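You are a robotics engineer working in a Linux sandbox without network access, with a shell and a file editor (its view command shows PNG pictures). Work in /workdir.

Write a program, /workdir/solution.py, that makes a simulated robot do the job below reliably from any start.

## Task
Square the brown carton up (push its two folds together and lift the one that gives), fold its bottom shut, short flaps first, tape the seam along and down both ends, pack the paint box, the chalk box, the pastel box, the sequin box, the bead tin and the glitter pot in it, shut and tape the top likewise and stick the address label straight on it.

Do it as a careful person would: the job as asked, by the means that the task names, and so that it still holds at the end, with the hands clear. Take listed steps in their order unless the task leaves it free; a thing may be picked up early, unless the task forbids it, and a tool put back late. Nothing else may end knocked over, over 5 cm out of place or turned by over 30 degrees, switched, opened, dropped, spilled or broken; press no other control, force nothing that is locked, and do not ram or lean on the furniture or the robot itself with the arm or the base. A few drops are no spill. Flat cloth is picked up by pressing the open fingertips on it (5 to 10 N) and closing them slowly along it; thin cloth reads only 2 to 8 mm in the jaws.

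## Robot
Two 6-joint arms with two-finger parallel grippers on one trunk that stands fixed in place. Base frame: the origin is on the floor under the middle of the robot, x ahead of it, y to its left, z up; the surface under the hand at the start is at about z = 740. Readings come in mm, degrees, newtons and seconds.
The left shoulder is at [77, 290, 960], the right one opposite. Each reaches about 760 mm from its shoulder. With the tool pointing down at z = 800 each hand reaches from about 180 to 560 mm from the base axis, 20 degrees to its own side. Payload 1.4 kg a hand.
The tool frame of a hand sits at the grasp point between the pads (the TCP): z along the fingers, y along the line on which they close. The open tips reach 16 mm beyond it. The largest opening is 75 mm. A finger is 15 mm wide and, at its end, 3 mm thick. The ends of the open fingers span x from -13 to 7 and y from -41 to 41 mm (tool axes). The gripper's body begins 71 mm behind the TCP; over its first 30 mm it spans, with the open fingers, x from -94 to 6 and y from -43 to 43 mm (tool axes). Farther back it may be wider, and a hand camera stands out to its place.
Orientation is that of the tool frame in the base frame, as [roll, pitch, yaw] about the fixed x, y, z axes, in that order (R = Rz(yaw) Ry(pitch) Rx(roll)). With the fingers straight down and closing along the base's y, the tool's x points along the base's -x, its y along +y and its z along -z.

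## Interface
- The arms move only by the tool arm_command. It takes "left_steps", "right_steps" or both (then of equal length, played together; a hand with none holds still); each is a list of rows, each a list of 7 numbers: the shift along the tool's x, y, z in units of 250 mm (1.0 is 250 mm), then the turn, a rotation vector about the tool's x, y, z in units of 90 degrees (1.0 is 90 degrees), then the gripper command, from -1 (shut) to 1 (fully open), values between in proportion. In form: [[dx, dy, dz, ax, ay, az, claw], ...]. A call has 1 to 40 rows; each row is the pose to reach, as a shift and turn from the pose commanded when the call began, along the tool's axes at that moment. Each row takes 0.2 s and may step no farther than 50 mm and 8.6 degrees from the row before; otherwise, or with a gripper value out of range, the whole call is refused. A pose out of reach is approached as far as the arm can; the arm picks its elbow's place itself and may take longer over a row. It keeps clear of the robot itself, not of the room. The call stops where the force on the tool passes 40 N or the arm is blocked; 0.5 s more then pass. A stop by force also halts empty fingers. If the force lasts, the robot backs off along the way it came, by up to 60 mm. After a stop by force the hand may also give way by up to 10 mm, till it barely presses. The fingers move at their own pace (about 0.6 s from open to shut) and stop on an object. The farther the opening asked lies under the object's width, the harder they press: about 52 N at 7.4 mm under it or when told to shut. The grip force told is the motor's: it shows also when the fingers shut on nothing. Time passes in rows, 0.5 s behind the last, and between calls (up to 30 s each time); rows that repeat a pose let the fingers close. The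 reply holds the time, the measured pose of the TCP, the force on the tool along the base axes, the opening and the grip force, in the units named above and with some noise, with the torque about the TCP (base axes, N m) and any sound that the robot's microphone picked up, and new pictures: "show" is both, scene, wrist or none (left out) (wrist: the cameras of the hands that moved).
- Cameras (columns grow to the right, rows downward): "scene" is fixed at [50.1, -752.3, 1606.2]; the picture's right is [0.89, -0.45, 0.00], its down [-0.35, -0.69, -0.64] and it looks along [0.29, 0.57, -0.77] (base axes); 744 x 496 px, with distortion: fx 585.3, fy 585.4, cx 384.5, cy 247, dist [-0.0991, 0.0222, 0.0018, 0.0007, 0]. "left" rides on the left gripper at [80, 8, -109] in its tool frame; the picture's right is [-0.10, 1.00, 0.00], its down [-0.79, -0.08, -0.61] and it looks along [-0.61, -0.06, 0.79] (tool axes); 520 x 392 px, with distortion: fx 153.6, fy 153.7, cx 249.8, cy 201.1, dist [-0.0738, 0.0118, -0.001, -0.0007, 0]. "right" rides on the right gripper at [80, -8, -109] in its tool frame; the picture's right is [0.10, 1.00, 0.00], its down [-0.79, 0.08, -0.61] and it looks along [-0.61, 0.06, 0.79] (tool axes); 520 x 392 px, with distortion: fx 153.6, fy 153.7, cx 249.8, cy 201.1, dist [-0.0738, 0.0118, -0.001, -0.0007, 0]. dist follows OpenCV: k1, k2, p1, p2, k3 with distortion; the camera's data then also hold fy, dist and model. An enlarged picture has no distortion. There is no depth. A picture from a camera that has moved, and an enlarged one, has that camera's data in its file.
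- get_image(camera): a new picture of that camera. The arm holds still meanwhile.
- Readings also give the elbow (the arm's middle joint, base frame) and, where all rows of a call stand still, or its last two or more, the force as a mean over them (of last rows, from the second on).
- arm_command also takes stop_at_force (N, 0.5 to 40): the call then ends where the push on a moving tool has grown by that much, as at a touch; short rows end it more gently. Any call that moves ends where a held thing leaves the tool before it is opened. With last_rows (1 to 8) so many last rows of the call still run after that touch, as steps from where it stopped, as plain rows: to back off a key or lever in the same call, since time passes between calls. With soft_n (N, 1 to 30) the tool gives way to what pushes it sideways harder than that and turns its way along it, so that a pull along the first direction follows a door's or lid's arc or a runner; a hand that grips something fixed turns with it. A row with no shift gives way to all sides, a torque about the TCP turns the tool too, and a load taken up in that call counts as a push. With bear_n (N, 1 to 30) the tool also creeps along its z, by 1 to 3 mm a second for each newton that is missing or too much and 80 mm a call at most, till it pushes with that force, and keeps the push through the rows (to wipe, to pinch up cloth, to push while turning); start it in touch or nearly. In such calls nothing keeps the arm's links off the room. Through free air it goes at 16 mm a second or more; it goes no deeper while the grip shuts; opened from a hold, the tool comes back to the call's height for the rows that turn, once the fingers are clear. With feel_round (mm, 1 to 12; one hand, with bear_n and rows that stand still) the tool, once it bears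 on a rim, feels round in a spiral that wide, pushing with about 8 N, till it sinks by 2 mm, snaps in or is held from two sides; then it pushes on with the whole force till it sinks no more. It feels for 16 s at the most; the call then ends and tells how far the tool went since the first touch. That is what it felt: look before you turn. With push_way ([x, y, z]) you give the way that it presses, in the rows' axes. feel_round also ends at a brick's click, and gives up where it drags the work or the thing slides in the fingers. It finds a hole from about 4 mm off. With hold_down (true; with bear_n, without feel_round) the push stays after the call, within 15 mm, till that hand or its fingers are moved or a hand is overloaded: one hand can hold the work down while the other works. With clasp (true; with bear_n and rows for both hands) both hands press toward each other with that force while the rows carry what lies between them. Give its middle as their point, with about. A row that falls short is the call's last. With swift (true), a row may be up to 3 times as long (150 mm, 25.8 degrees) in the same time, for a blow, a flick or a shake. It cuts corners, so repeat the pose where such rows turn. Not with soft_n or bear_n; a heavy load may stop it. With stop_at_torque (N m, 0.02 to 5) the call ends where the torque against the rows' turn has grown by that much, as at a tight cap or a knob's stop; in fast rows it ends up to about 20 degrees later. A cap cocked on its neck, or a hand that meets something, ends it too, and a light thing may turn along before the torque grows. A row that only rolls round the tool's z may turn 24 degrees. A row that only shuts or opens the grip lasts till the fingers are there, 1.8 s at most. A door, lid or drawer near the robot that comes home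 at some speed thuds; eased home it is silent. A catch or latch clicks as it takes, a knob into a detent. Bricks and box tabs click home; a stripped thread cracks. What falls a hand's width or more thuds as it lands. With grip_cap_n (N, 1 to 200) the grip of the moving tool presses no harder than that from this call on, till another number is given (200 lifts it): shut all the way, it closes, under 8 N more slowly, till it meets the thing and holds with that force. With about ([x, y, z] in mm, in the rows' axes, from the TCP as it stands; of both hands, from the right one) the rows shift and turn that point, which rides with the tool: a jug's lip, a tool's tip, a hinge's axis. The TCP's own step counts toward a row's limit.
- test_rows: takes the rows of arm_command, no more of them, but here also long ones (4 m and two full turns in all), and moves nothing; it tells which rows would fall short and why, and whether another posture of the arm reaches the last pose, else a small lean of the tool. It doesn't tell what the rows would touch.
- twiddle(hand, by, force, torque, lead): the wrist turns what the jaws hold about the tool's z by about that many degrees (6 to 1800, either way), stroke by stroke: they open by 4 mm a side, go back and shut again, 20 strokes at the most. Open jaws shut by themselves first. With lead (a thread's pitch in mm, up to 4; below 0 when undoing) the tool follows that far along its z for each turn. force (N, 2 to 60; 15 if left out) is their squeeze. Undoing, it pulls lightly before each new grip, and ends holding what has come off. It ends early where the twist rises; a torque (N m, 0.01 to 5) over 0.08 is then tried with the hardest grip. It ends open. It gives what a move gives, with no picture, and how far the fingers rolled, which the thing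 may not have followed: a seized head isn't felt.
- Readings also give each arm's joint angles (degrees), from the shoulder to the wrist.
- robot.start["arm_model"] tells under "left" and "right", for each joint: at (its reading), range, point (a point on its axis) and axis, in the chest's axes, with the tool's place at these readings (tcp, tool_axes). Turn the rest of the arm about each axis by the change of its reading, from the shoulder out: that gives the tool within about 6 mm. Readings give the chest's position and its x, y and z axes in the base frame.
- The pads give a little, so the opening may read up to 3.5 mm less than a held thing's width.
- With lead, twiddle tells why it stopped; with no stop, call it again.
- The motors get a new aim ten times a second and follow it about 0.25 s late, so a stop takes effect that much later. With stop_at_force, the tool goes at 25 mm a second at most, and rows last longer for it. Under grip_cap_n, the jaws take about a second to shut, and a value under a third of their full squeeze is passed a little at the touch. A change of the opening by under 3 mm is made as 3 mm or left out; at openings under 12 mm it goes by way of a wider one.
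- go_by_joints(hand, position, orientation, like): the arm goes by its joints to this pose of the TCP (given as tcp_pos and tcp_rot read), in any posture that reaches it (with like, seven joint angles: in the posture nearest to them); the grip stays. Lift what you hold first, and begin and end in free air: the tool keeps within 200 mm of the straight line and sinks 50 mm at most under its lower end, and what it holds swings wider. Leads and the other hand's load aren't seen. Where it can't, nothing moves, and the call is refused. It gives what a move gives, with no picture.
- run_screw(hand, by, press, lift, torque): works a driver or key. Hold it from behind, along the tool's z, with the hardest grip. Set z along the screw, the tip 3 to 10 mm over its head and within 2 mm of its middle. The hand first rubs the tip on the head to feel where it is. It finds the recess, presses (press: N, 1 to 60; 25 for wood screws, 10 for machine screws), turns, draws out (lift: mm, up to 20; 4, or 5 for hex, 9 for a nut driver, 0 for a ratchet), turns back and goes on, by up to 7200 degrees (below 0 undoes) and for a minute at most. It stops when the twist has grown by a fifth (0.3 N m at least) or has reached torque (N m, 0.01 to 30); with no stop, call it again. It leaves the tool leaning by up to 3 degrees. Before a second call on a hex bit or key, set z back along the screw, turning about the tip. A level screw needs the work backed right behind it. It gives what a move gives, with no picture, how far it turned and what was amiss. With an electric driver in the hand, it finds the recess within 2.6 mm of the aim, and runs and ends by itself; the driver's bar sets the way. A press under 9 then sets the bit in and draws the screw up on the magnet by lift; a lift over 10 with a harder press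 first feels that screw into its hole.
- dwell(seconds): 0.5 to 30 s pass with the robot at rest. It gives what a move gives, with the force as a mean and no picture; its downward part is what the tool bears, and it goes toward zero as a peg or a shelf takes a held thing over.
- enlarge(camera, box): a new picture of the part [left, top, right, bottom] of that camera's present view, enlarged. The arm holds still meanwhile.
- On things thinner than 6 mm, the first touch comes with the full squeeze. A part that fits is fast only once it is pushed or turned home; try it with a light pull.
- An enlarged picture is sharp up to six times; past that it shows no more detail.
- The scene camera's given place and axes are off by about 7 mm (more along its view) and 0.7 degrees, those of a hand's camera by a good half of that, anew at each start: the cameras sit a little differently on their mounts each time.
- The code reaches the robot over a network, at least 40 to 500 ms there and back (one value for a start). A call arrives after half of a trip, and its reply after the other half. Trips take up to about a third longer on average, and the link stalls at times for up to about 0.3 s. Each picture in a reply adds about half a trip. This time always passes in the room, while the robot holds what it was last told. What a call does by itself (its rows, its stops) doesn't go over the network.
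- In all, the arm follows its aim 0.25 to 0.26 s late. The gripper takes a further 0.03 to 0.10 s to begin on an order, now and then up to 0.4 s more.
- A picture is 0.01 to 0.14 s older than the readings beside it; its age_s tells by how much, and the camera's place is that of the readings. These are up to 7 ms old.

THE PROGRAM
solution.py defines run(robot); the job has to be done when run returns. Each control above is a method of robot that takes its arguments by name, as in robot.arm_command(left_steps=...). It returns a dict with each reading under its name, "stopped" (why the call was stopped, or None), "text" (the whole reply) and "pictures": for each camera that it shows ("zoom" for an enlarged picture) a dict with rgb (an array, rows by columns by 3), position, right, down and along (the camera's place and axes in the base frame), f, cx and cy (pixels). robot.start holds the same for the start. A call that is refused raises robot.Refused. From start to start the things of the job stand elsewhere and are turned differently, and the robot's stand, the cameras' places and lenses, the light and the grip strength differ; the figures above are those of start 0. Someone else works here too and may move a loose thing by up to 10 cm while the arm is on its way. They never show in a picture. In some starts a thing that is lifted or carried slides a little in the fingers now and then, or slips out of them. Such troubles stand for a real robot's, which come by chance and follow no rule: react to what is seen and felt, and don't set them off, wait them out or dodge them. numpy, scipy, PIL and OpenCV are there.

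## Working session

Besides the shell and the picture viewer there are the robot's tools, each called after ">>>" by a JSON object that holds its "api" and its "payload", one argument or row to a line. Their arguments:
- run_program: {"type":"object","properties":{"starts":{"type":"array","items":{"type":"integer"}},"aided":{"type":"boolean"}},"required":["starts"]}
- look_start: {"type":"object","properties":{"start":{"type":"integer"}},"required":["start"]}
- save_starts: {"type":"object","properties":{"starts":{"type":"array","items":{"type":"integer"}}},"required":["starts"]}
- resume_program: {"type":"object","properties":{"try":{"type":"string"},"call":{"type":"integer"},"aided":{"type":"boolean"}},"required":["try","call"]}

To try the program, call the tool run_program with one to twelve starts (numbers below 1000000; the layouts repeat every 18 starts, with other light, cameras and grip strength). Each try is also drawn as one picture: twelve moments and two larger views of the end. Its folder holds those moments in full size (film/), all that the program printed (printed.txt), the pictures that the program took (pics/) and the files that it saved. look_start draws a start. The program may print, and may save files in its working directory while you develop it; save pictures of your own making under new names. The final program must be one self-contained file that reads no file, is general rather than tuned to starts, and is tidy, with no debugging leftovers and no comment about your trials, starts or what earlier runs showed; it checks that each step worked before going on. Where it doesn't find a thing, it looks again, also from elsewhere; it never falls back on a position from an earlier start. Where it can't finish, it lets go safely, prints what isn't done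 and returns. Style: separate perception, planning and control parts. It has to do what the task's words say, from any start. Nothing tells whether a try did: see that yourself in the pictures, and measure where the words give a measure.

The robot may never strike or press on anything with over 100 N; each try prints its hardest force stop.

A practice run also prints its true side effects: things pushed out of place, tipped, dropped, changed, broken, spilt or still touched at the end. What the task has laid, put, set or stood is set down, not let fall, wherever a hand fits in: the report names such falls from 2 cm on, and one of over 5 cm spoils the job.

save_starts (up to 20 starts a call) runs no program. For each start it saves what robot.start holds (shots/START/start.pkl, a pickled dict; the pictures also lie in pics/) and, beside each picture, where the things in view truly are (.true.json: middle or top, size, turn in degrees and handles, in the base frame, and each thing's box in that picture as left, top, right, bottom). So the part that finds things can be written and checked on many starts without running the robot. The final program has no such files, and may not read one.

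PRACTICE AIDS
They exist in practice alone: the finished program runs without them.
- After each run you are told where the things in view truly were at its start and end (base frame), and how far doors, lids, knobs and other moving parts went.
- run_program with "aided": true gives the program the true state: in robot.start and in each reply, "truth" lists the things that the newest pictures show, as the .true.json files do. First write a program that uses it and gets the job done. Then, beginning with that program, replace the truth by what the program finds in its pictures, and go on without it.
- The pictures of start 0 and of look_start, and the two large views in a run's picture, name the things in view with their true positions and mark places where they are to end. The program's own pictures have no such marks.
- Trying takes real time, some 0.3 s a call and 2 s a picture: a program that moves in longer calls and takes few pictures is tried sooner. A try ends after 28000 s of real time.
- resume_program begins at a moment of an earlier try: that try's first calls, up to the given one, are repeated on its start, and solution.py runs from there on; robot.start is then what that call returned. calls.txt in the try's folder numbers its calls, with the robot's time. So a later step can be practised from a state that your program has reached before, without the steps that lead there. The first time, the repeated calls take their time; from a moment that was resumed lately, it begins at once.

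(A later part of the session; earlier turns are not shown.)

```bash
cd /workdir && wc -l m/*.py dev.py && cat mk && cat m/h_job.py
```

```text
   166 m/a_geo.py
   158 m/b_body.py
   143 m/c_things.py
   521 m/d_see.py
   191 m/e_plan.py
   412 m/e_plan2.py
   169 m/f_control.py
   241 m/g_job.py
   517 m/h_job.py
   126 dev.py
  2644 total
#!/bin/bash
# ./mk [extra.py ...]   env: R=run:state  U=until  VB=1
cd /workdir; cat m/*.py dev.py "$@" > solution.py
[ -n "$U" ] && echo "UNTIL = $U" >> solution.py
echo "VERBOSE = True" >> solution.py; [ -n "$W" ] && echo "WATCH = ($W); SNAP = ${SN:-0}" >> solution.py
[ -n "$R" ] && python3 - "$R" <<'P'
import sys,pickle,zlib,base64,glob
t,k=sys.argv[1].split(':'); t,s=(t+'.*').split('.')[:2]; d=glob.glob(f'/workdir/runs/{int(t):03d}_start{s}')[0]
n,b=pickle.load(open(d+'/states.pkl','rb'))[k]
open('/workdir/solution.py','a').write('\nRESUME=(%d,%r)\n'%(n,base64.b64encode(zlib.compress(b)).decode()))
print('resume',d.split('/')[-1],n)
P
python3 -m py_compile solution.py; [ -n "$D" ] && { python3 dry2.py $D 2>&1 | cut -c1-200 | tail -${N:-12}; }; date +%T
SHORT_YAW, PACKING_YAW = -5.0, -27.0  # how the carton stands for its short bottom flaps, and for packing and its short top flaps
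CREASE_SETS = 20.0  # seconds for which a fold is held
FLIP_OFFSET = 38.0  # how far from the middle of its walls the carton is held to be turned over


class Job(Bench):
    def __init__(self, robot):
        super().__init__(robot)
        self.station = self.gun_home = self.grip = None
        self.packed, self.label_laid = [], False

    def steps(self):
        def closing(end):
            return [(f'fold the short {end} flaps', self.fold_short_flaps), (f'fold the long {end} flaps', self.fold_long_flaps),
                    (f'tape the {end}', self.tape)]

        return ([('calibrate', self.calibrate), ('find the things', self.survey), ('square the carton up', self.square_up),
                 ('stand it bottom up', self.stand_up)] + closing('bottom') + [('turn the carton over', self.turn_over)]
                + [(f'pack the {good.name}', lambda good=good: self.pack(good)) for good in GOODS]
                + closing('top') + [('put the tape gun back', self.return_gun), ('stick the label on', self.stick_label)])

    def attempt(self, name, step):
        """Does a step; after a trouble it lets go and begins the step anew, with fresh looks. Tells whether it got done."""
        for _ in range(4):
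            try:
                step()
                return True
            except (Trouble, self.rig.robot.Refused) as trouble:
                print(f'Trying to {name}: {trouble}')
                say('  TROUBLE', self.rig.robot.n, trouble, traceback.format_exc().count('File'), [f.name + ':%d' % f.lineno for f in traceback.extract_tb(trouble.__traceback__)])
                self.let_go()
        return False

    # ------------------------------------------------------------------------------------------------ squaring up
    def square_up(self):
        for attempt in range(7):
            self.see_tube()
            if 84 <= self.tube.shear <= 104:
                return
            if self.tube.shear >= AJAR:
                self.push_over(136, 3 + 2 * attempt)
            elif self.make_room():
                self.break_open((0, -3, 1.5)[attempt % 3], min(26 + attempt, 30))
        raise Trouble('the carton does not stay square')

    def make_room(self):
        """Moves the tape gun from where the right hand has to go, or the flat tube away from the robot; tells if neither was needed."""
        cramped = swing_room(self.tube.frame) < 3
        goal = plan_tube_place(self.planner, self.tube) if cramped else self.tube.frame
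        room = [Box.spanning(goal, (-70, -LENGTH / 2 - WIDTH - 35, 0), (70, 0, 100))] + Tube(goal, 2).boxes() * int(cramped)
        if any((box.distance(apply_each(self.gun, GUN_BALLS[:, :3])) < GUN_BALLS[:, 3]).any() for box in room):
            self.see_gun()
            self.move_gun(room + self.tube.boxes())
        elif cramped:
            self.drag(self.tube.frame, goal, vec(70, (30, -170), (9, 11)), WIDTH * sin(self.tube.shear))
            self.set_tube(Tube(goal, self.tube.shear / 2))
        else:
            return True
        return False

    def break_open(self, offset, force):
        """Pushes the two folds together and lifts the right one as it gives. `offset` is added to the right tips' height."""
        left, right, across = self.arms['left'], self.arms['right'], self.tube.frame[:3, 1]
        stop, low_stop = plan_stop(self.planner, self.tube, self.tube.shear < FLAT), plan_stop(self.planner, self.tube, False)
        lift, forces = plan_lift(self.planner, self.tube, force)

        def squeeze(tool, push):
            holding = low_stop[1] if tool[2, 3] > TABLE + 150 else stop[1]
            self.move({'left': Path.through(holding, -min(8 + push @ across, 20) * EZ - max(push @ across - 7, 0) * across),
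                       'right': Path.through(tool, push)}, step=6, turn=3, hold=2)
            return apply(tool, FINGERTIP) - right.tip

        self.go('left', stop[0], 0)
        self.go('right', lift[0], 0)
        self.move({'left': raised(stop[1], 12), 'right': raised(lift[1], 12)}, step=12)
        self.move({'left': Path.through(stop[1], -5 * EZ), 'right': Path.through(lift[1], -4 * EZ)}, step=5, hold=2)
        arc, trim = raised(lift[2:], right.tip[2] - TABLE + offset), 0
        for _ in range(3):
            trim += 0.7 * (squeeze(shifted(arc[0], trim * EZ - 10 * across), 0 * across)[2] - trim)
        arc = shifted(arc, -across * (across @ squeeze(raised(arc[0], trim), 4 * across)))
        reached = next((k for k in range(len(arc)) if norm(squeeze(raised(arc[k], trim / (1 + k)), forces[k])) > 25), len(arc) - 1)
        say('   spans', reached, norm(left.tip - right.tip))
        if reached > 7 and norm(left.tip - right.tip) < LENGTH + WIDTH - 38:
            self.rig.wait(3)
            self.move({'right': shifted(arc[reached:7:-1], 8 * (EZ - across))}, step=8)
            self.set_tube(self.tube._replace(shear=45))
        else:
            for tool in arc[reached::-2]:
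                squeeze(tool, 5 * across)
        self.move({'left': raised(left.goal, 4), 'right': shifted(right.goal, -20 * across)}, step=6)
        self.move({'left': low_stop[2], 'right': raised(right.goal, 50)}, step=12)

    def push_over(self, shear, seconds):
        """Leans the tube well past square and holds it there, since it springs back."""
        shears = np.r_[np.linspace(min(self.tube.shear, 90) - 6, 96, 5), STOP_UNTIL, 114, 124, shear]
        stop, (push, forces) = plan_stop(self.planner, self.tube, False), plan_shear(self.planner, self.tube, shears, FULL_OPENING)
        self.go('left', stop[0], 0)
        self.go('right', push[0], FULL_OPENING)
        self.move({'left': Path.through(stop[1], -4 * EZ), 'right': push[1]}, step=10, hold=1)
        self.move({'right': Path.through(push[2:8], forces[2:8])}, step=10, hold=2)
        self.move({'left': stop[2]}, step=15)
        self.set_tube(self.tube._replace(shear=STOP_UNTIL))
        self.park('left')
        self.move({'right': Path.through(push[8:], forces[8:])}, step=6, hold=2)
        self.rig.wait(seconds)
        self.move({'right': Path.through(push[:5:-1], forces[:5:-1] / 2)}, step=8)
        self.move({'right': shifted(push[6], rotate(self.tube.frame, ((0, -35, 20), (0, -80, 50))))}, step=12)
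        self.set_tube(self.tube._replace(shear=90))

    # ------------------------------------------------------------------------------------------------ carrying the carton
    def carry(self, frames, rolls, half, body, spin, weight=0.7):
        """Takes the carton between the fingertips of both hands through these frames and rolls, and lets go of it."""
        def carton_at(frames, rolls):
            return [Box.spanning(turned(frames, EY, rolls), *body)]

        plans = {hand: plan_clasp(self.planner, hand, frames, rolls, half, spin, carton_at) for hand in HANDS}
        for hand in HANDS:
            self.go(hand, plans[hand][0], 0)
        self.move({hand: plans[hand][1] for hand in HANDS}, step=15)
        squeeze = {hand: -SIDE[hand] * (6 + weight / 2) * frames[:, :3, 1] for hand in HANDS}
        self.move({hand: Path.through(plans[hand][2], squeeze[hand][0]) for hand in HANDS}, step=5, hold=2)
        across = apply(inv(frames[0]), self.arms['left'].tip) - apply(inv(frames[0]), self.arms['right'].tip)
        gripped = np.all(np.abs(across - 2 * half * EY) < (25, 12, 25))
        if gripped:
            self.move({hand: Path.through(plans[hand][3:-3], squeeze[hand][1:-1] + EZ * weight / 2) for hand in HANDS}, step=10, turn=4)
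            self.move({hand: Path.through(plans[hand][-3], squeeze[hand][-1]) for hand in HANDS}, step=5, hold=2)
        out = [-2, -1] if gripped else [1, 0]
        self.move({hand: plans[hand][out] for hand in HANDS}, step=8)
        return gripped

    def stand_up(self):
        for _ in range(3):
            if self.carton is None:
                self.square_up()
                self.station = plan_station(self.planner, self.sheet)
                grasp = self.tube.frame @ pose(vec(0, -cos(self.tube.shear), sin(self.tube.shear)) * WIDTH / 2 + EZ * CARD / 2)
                goal = level_pose(*self.station, TABLE, SHORT_YAW)
                frames = np.concatenate([raised(grasp, vec(0, 25)), raised(goal, vec(*[175] * 7, ON_FLAPS + 8, ON_FLAPS - 3))])
                size = vec(ON_FLAPS, (LENGTH + CARD) / 2, (WIDTH + CARD) / 2)
                if not self.carry(frames, np.r_[0, 0, np.linspace(0, 92, 7), 92, 92], size[1], (-size, size), -35):
                    continue
                self.set_carton(Carton(goal, ON_FLAPS, np.zeros(4)))
            self.see_carton()
            if self.carton.flaps.max() < 35:
                return
            self.set_tube(Tube(self.carton.frame, 90))
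            self.carton = None
        raise Trouble('the carton could not be stood up')

    def turn_over(self):
        """Rolls the carton end over end, held by its long walls near the open end; its weight takes it the last of the way."""
        height = ON_FLAPS - FLIP_OFFSET
        size = vec((LENGTH + CARD) / 2, (WIDTH + CARD) / 2)
        for _ in range(3):
            self.see_carton()
            grasp = turned(self.carton.facing(45).frame, EZ, -90)
            goal = level_pose(*self.station, TABLE, -18)
            down = ON_BOTTOM + FLIP_OFFSET
            frames = np.concatenate([raised(grasp, height + vec(0, 25)), raised(goal, vec(*[185] * 11, down + 25, down - 3))])
            rolls = -np.r_[0, 0, np.linspace(0, 150, 11), 150, 150]
            if self.carry(frames, rolls, size[1], ((*-size, -height), (*size, ON_BOTTOM + FLIP_OFFSET)), 15):
                self.set_carton(Carton(turned(goal, EZ, 90), ON_BOTTOM, np.zeros(4)))
                return self.turn_to(self.open_place())
        raise Trouble('the carton could not be taken by its sides')

    def open_place(self):
        """Where the carton belongs until its short flaps are folded."""
        if self.carton.middle == ON_FLAPS:
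            return level_pose(*self.station, TABLE, SHORT_YAW)
        return level_pose(*packing_place(self.station, self.sheet), TABLE, PACKING_YAW)

    def turn_to(self, goal):
        """Slides the open carton to this frame and keeps it square, held by its upright long flaps."""
        for attempt in range(6):
            self.see_carton()
            self.set_carton(self.carton.facing(yaw_of(goal)))
            distance, angle = gap(self.carton.frame, goal)
            if abs(self.carton.skew) > 8.5 and angle < 25:
                plans, result = plan_unskew(self.planner, self.carton, 8 + 6 * attempt), self.carton._replace(skew=0.0)
            elif distance > 16 or angle > 5:
                plans, result = dict([plan_turn(self.planner, self.carton, goal)]), self.carton._replace(frame=goal)
            else:
                return
            for hand, poses in plans.items():
                self.pinch_flap(hand, poses)
            self.move({hand: poses[2:-1] for hand, poses in plans.items()}, step=10, turn=3, hold=2)
            self.set_carton(result)
            for hand in plans:
                self.release_flap(hand)
        raise Trouble('the carton could not be set right')

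    def pinch_flap(self, hand, poses):
        self.go(hand, poses, 44)
        self.move({hand: poses[1]}, step=12, hold=1)
        if self.rig.grip(hand, 0) < 1:
            self.rig.grip(hand, 44)
            raise Trouble('the fingers missed the flap')

    def release_flap(self, hand):
        self.move({hand: self.arms[hand].goal}, hold=1)
        self.rig.grip(hand, 44)
        self.move({hand: raised(self.arms[hand].goal, 60)}, step=15)
        self.rig.grip(hand, 0)

    def drag(self, frame, goal, points, give=0.0):
        """Slides a thing from one frame to the other, under the fingertips of both hands. It may first give way by `give`."""
        plans = plan_drag(self.planner, frame, goal, points)
        for hand in HANDS:
            self.press(hand, plans[hand][0], 8, 35 + give)
        pulls = {hand: 2.5 * unit(np.diff(apply(plans[hand], FINGERTIP), axis=0)) - 8 * EZ for hand in HANDS}
        self.follow({hand: zip(plans[hand][1:], pulls[hand], itertools.repeat(-EZ)) for hand in HANDS}, 20, step=8, hold=1)
        self.move({hand: raised(self.arms[hand].tool, vec(0, 5, 40)) for hand in HANDS}, step=8)

    def drag_to(self, goal):
        """Slides the closed carton to this frame."""
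        for _ in range(4):
            self.see_carton()
            self.set_carton(self.carton.facing(yaw_of(goal)))
            distance, angle = gap(self.carton.frame, goal)
            if distance < 20 and angle < 6:
                return
            self.drag(self.carton.frame, goal, vec(0, (90, -90), self.carton.top))
            self.set_carton(self.carton._replace(frame=goal))
        raise Trouble('the carton could not be slid into place')

    # ------------------------------------------------------------------------------------------------ folding
    def fold(self, sides, last):
        """Folds two opposite flaps to this angle, one with each hand so that the pushes cancel, and holds them till the creases set."""
        sides = dict(zip(HANDS, sides))
        angles = np.linspace(np.clip(self.carton.flaps[list(sides.values())].min() - 10, 0, 60), last, int(last / 11))
        plans = {hand: plan_fold(self.planner, hand, self.carton, k, angles) for hand, k in sides.items()}
        for hand, (poses, _) in plans.items():
            self.go(hand, poses[0], 0)
        self.move({hand: poses[1] for hand, (poses, _) in plans.items()}, step=12)
        reached = self.follow({hand: zip(poses[2:], forces[2:]) for hand, (poses, forces) in plans.items()}, 12, step=8, hold=1)
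        if reached == len(angles):
            self.rig.wait(CREASE_SETS)
        self.move({hand: poses[:reached + 2][::-1] for hand, (poses, _) in plans.items()}, step=14)
        flaps = self.carton.flaps.copy()
        flaps[list(sides.values())] = 0.6 * angles[max(reached - 1, 0)]
        self.set_carton(self.carton._replace(flaps=flaps))

    def fold_short_flaps(self):
        for _ in range(3):
            self.turn_to(self.open_place())
            self.fold((0, 2), 149)
            self.see_carton()
            if self.carton.flaps[[0, 2]].min() > 70:
                return
        raise Trouble('the short flaps do not stay down')

    def fold_long_flaps(self):
        self.obstacles['packed'] = []
        for _ in range(4):
            self.see_carton(low='left')
            if self.carton.flaps[[1, 3]].min() > 43:
                return
            if self.carton.flaps[[1, 3]].max() < 25:
                self.turn_to(level_pose(*self.station, TABLE, taping_yaw(self.carton, self.station)))
            self.fold((3, 1), 90)
        raise Trouble('the long flaps do not stay bent')

    # ------------------------------------------------------------------------------------------------ the tape gun
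    def take_gun(self, nominal):
        """Grips the lying gun by its handle and lifts it."""
        for _ in range(3):
            self.grip = plan_gun_grasp(self.planner, self.gun, nominal)[0]
            grasp = self.gun @ gun_grip(self.grip)
            self.go('right', raised(grasp, vec(70, 0)), 52)
            found = find_gun([self.rig.look('right', outline(gun_boxes(self.gun)))], self.gun)
            distance, angle = gap(found.value @ gun_grip(self.grip), grasp)
            if found.agreement > 0.4 and distance < 20 and angle < 8:
                self.set_gun(found.value)
                grasp = self.gun @ gun_grip(self.grip)
                self.move({'right': raised(grasp, vec(45, 0))}, step=10, hold=2)
                if abs(self.rig.grip('right', 0) - 21) < 4:
                    self.gun_home = self.gun if self.gun_home is None else self.gun_home
                    self.lift('right', gun_load(self.grip), 90)
                    self.obstacles['gun'] = []
                    return self.measure_grip()
                self.rig.grip('right', 52)
                self.move({'right': raised(grasp, 70)}, step=12)
            self.see_gun()
        raise Trouble('the tape gun could not be gripped')

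    def measure_grip(self):
        """The handle may slide in the fingers: sees how it lies in them now, if the camera is on the roll's side."""
        arm = self.arms['right']
        if arm.opening < 15:
            raise Trouble('the tape gun has slipped out')
        if self.grip[3] == TAPING_GRIP[3]:
            view = self.rig.look('right', drum(arm.tool @ inv(gun_grip(self.grip)) @ HUB, 65, 0, 1))
            found = find_grip(view, arm.tool, self.grip)
            say('   grip', self.grip, found)
            if found is not None:
                self.grip, arm.load = found, gun_load(found)

    def lay_gun(self, place):
        self.go('right', raised(place @ gun_grip(self.grip), vec(70, 0)))
        self.measure_grip()
        grasp = place @ gun_grip(self.grip)
        self.set_down('right', grasp, 52)
        self.move({'right': raised(grasp, 70)}, step=12)
        self.set_gun(place)
        self.rig.grip('right', 0)

    def move_gun(self, keep_clear):
        """Lays the gun clear of these boxes, and turned so that it can be taken for taping."""
        place = plan_gun_place(self.planner, self.gun, keep_clear)
        self.take_gun(TURNING_GRIP)
        self.lay_gun(place)

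    def fetch_gun(self):
        """Takes the gun with the camera on the roller's side, after turning it on the table if the wrist needs that."""
        for _ in range(3):
            self.see_gun()
            if plan_gun_grasp(self.planner, self.gun, TAPING_GRIP)[1] >= -2:
                return self.take_gun(TAPING_GRIP)
            self.move_gun([block((*self.station - 165, TABLE), (*self.station + 165, 900))])
        raise Trouble('the tape gun lies out of reach')

    def return_gun(self):
        for _ in range(3):
            self.see_gun()
            distance, angle = gap(self.gun @ pose(GUN_CENTRE), self.gun_home @ pose(GUN_CENTRE))
            if distance < 20 and angle < 10:
                return
            self.take_gun(TURNING_GRIP)
            self.lay_gun(self.gun_home)
        raise Trouble('the tape gun is not back in its place')

    # ------------------------------------------------------------------------------------------------ taping
    def hold_seam(self):
        """The left fingers press both long flaps flat."""
        self.fold_long_flaps()
        poses, openings, forces = plan_seam_hold(self.planner, self.carton, min(self.carton.flaps[[1, 3]].min() - 3, 75))
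        self.go('left', poses, FULL_OPENING)
        self.move({'left': poses[1]}, step=10, hold=1)
        for tool, opening, force in zip(poses[2:], openings[2:], forces[2:]):
            self.move({'left': Path.through(tool, -force * EZ)}, step=6, hold=1, opening=opening)
        self.move({'left': Path.through(poses[-1], -22 * EZ)}, step=6, hold=2)
        self.set_carton(self.carton._replace(flaps=np.full(4, 90.0)))
        self.see_carton(['right'], low='right')
        if self.carton.flaps[[1, 3]].min() < 76:
            raise Trouble('the long flaps do not go down')
        self.set_carton(self.carton._replace(flaps=np.full(4, 90.0)))

    def press(self, hand, tool, force, height=35.0):
        self.go(hand, raised(tool, height), 0)
        self.move({hand: raised(tool, 6)}, step=10)
        self.move({hand: Path.through(tool, -force * EZ)}, step=5, hold=2)

    def lift_off(self, hand, height=35):
        self.move({hand: raised(self.arms[hand].goal, vec(3, height))}, step=8)

    def roll(self, tracker, stations, steady=True):
        """Takes the roller through stations: y, z, the handle's slope, and the push along y and z.

        Tape that is laid is heard to come off the roll; where it is not, the roller presses harder.
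        """
        tracker.point, silent = place_of(inv(gun_grip(self.grip))), 0
        for y, z, slope, *push in stations:
            tool, self.rig.heard = taping_pose(self.carton, y, z, slope) @ gun_grip(self.grip), ''
            force = rotate(self.carton.frame, (0, *push)) * (1 + 0.15 * min(silent, 3))
            for _ in range(3):
                self.move({'right': tracker.path(tool, force, force * steady)}, step=8, turn=3, hold=1)
                e = rotate(inv(self.carton.frame), apply(self.arms['right'].tool, tracker.point) - apply(self.arms['right'].goal, tracker.point))
                say('   roll', self.rig.robot.n, vec(y, z, slope).round(), 'off', e.round(), 'shift', rotate(inv(self.carton.frame), tracker.shift).round(), 'trim', rotate(inv(self.carton.frame), tracker.trim), self.rig.heard)
                if not steady or tracker.learn() < 5:
                    break
            if 'snap' in self.rig.heard and any(push) and z > -33:
                raise Trouble('the tape broke off too soon')
            silent = 0 if 'rip' in self.rig.heard else silent + 1

    def tape(self):
        self.hold_seam()
        self.fetch_gun()
        gun_place, wall = self.gun, (LENGTH + CARD) / 2 + ROLLER
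        ys = vec(-55, 0, 40, 80, 120, wall, wall)
        gun_way = taping_pose(self.carton, ys, vec(*[ROLLER] * 5, -10, -DOWN_THE_ENDS), slope_at(ys)) @ gun_grip(self.grip)
        side = plan_press(self.planner, 'left', raised(self.carton.frame, self.carton.top), [(59, 87, 0)], (-140, 38, -20), gun_way)[0]
        self.go('right', taping_pose(self.carton, -wall - 22, 25, UPRIGHT) @ gun_grip(self.grip))
        self.measure_grip()
        tracker = Tracker(self.arms['right'], gain=0.6)
        self.roll(tracker, [(-wall - 14, -DOWN_THE_ENDS, UPRIGHT, 0, 0)])
        self.roll(tracker, [(-wall, z, UPRIGHT, 4.5, 0) for z in np.linspace(-DOWN_THE_ENDS, -12, 4)])
        self.roll(tracker, [(-wall, -4, UPRIGHT, 3.8, 0), (-wall + 4, 7, UPRIGHT, 2, -3.5)], False)
        self.roll(tracker, [(y, ROLLER, UPRIGHT, 0, -5.5) for y in (-114, -95, -76)])
        self.lift_off('left')
        self.press('left', side, 22)
        for ys in (np.linspace(-55, 30, 5), np.linspace(50, 112, 4)):
            self.measure_grip()
            self.roll(tracker, [(y, ROLLER, slope_at(y), 0, -5.5) for y in ys])
        self.roll(tracker, [(wall - 12, ROLLER, LEANING, 0, -5), (wall - 4, 9, LEANING, -3.5, -3.5), (wall, -1, LEANING, -4.5, 0)], False)
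        self.roll(tracker, [(wall, z, LEANING, -5, 0) for z in np.linspace(-10, -DOWN_THE_ENDS, 4)])
        self.roll(tracker, [(wall + 14, -DOWN_THE_ENDS, LEANING, 0, 0), (wall + 30, -20, 50, 0, 0), (wall + 40, 60, 70, 0, 0)], False)
        self.lift_off('left', 60)
        self.lay_gun(gun_place)
        self.see_carton(low='left')
        if self.carton.flaps[[1, 3]].min() < 76:
            raise Trouble('the tape does not hold the flaps')

    # ------------------------------------------------------------------------------------------------ packing
    def pack(self, good):
        for _ in range(4):
            self.turn_to(self.open_place())
            self.obstacles['packed'] = [other.box(packed_pose(self.carton, other)) for other in self.packed]
            self.see_good(good)
            pick = plan_pick(self.planner, good, self.goods[good], packed_pose(self.carton, good, 9))
            say('   pick', pick.margin, pick.width, pick.here[:3, 2] * 57)
            if pick.margin < -7:
                self.bring_nearer(good)
            elif self.take(good, pick):
                self.put(pick, plan_way_in(self.planner, pick, self.carton))
                return self.packed.append(good)
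        raise Trouble(f'the {good.name} could not be packed')

    def bring_nearer(self, good):
        """Sets a good that is too far away or hemmed in where it is easy to take; the carton makes way if need be."""
        for attempt in range(3):
            pick = plan_pick(self.planner, good, self.goods[good], plan_staging(self.planner, good), True)
            say('   stage', pick.margin, pick.width, pick.here[:3, 2] * 57)
            if pick.margin >= -5:
                break
            if attempt == 2:
                raise Trouble(f'the {good.name} lies out of reach')
            self.turn_to(plan_aside(self.planner, self.carton, place_of(self.goods[good])))
        if self.take(good, pick):
            self.put(pick, raised(pick.there, vec(60, 30)))
            self.set_good(good, pick.there @ inv(pick.grip))

    def take(self, good, pick):
        """Grips and lifts the good, if a last look shows it in its place; tells whether it did."""
        frame = self.goods[good]
        self.go('left', raised(pick.here, vec(70, 0)), min(pick.width + 20, FULL_OPENING))
        found = find_good([self.rig.look('left', drum(frame, 70, 0, 30))], good, frame, 12)
        shift = place_of(found.value - frame)
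        say('   last look', shift, '%.2f %.2f' % found[1:], _d(found.value, self.rig.robot.fresh.get(good.name)))
        if found.agreement < 0.25 or norm(shift) > 14:
            return False
        self.move({'left': raised(shifted(pick.here, shift), vec(35, 0))}, step=10, hold=2)
        self.rig.grip('left', 0)
        self.check_grip('left', pick.width)
        self.lift('left', good_load(good, pick), 70)
        self.obstacles[good.name] = []
        return True

    def put(self, pick, way):
        """Takes the good down this way, sets it down and comes back up."""
        self.go('left', np.concatenate([way, [pick.there]]))
        self.check_grip('left', pick.width)
        self.move({'left': way[1:]}, step=12, turn=3, hold=1)
        self.set_down('left', pick.there, pick.width + 7)
        self.move({'left': way[::-1]}, step=12, turn=4)
        self.rig.grip('left', 0)

    # ------------------------------------------------------------------------------------------------ the label
    def stick_label(self):
        if not self.label_laid:
            self.see_label()
            self.drag_to(labelling_place(self.station, self.label))
            self.lay_label(self.take_label())
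        self.see_carton()
        place = label_place(self.carton)
        found = find_label_over_carton([self.view_from_above('left', spread_out(label_corners(place), 1.6), 260)], place, 0)
        say('   label', flat_place(inv(place) @ found.value), found[1:], self.rig.robot.fresh.get('address label'))
        if found.agreement < 0.4:
            raise Trouble('the label is not on the carton')
        for tool in plan_press(self.planner, 'left', found.value, vec((38, 0, -38), 0, 0), (-120, 50, 0)):
            self.press('left', tool, 8)
            self.lift_off('left')

    def take_label(self):
        """Pinches the label's free end and peels it off the feeder; tells the hand's roll."""
        self.see_label()
        roll, poses = plan_label_pinch(self.planner, self.label, label_place(self.carton))
        self.go('right', poses, 30)
        self.move({'right': poses[1]}, step=8, hold=2)
        self.rig.grip('right', 0)
        self.lift('right', label_load(roll), 70)
        return roll

    def lay_label(self, roll):
        """Lays the label down far end first. The left hand holds that end while the right one lets go."""
        right, place = self.arms['right'], label_place(self.carton)
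        held = inv(label_tool(pose(), LABEL_PINCH, 0, 0, roll))
        self.go('right', label_tool(place, *LAYING.T, roll))
        view = self.view_from_above('left', spread_out(label_corners(right.tool @ held), 1.6), 280)
        found = find_label_over_carton([view], right.tool @ held, 15)
        say('   held', flat_place(inv(right.tool @ held) @ found.value), found[1:], self.rig.robot.fresh.get('address label'))
        if found.agreement < 0.4:
            raise Trouble('the label is not in the fingers')
        aimed = place @ inv(found.value) @ right.tool @ held
        way = label_tool(aimed, *LAYING.T, roll)
        press = plan_press(self.planner, 'left', place, [(35, 0, 0)], (-120, 45, 0), way[-1:])[0]
        self.go('left', raised(press, 90), 0)
        self.move({'right': way[:2]}, step=8, hold=3)
        self.move({'right': way[2:]}, step=4, turn=3, hold=2)
        self.press('left', press, 8)
        self.label_laid, right.load = True, NO_LOAD
        self.rig.grip('right', 12)
        self.move({'right': label_tool(aimed, vec(-95, -110), vec(22, 70), 24, roll)}, step=6)
        self.lift_off('left')
        self.rig.grip('right', 0)


def run(robot):
    job = Job(robot)
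    steps = job.steps()
    for index, (name, step) in enumerate(steps):
        if not job.attempt(name, step):
            print('Not done: ' + '; '.join(name for name, _ in steps[index:]))
            break
    else:
        print('The carton is packed, taped and labelled.')
    for hand in HANDS:
        job.attempt('take the hands clear', lambda: job.park(hand))
```

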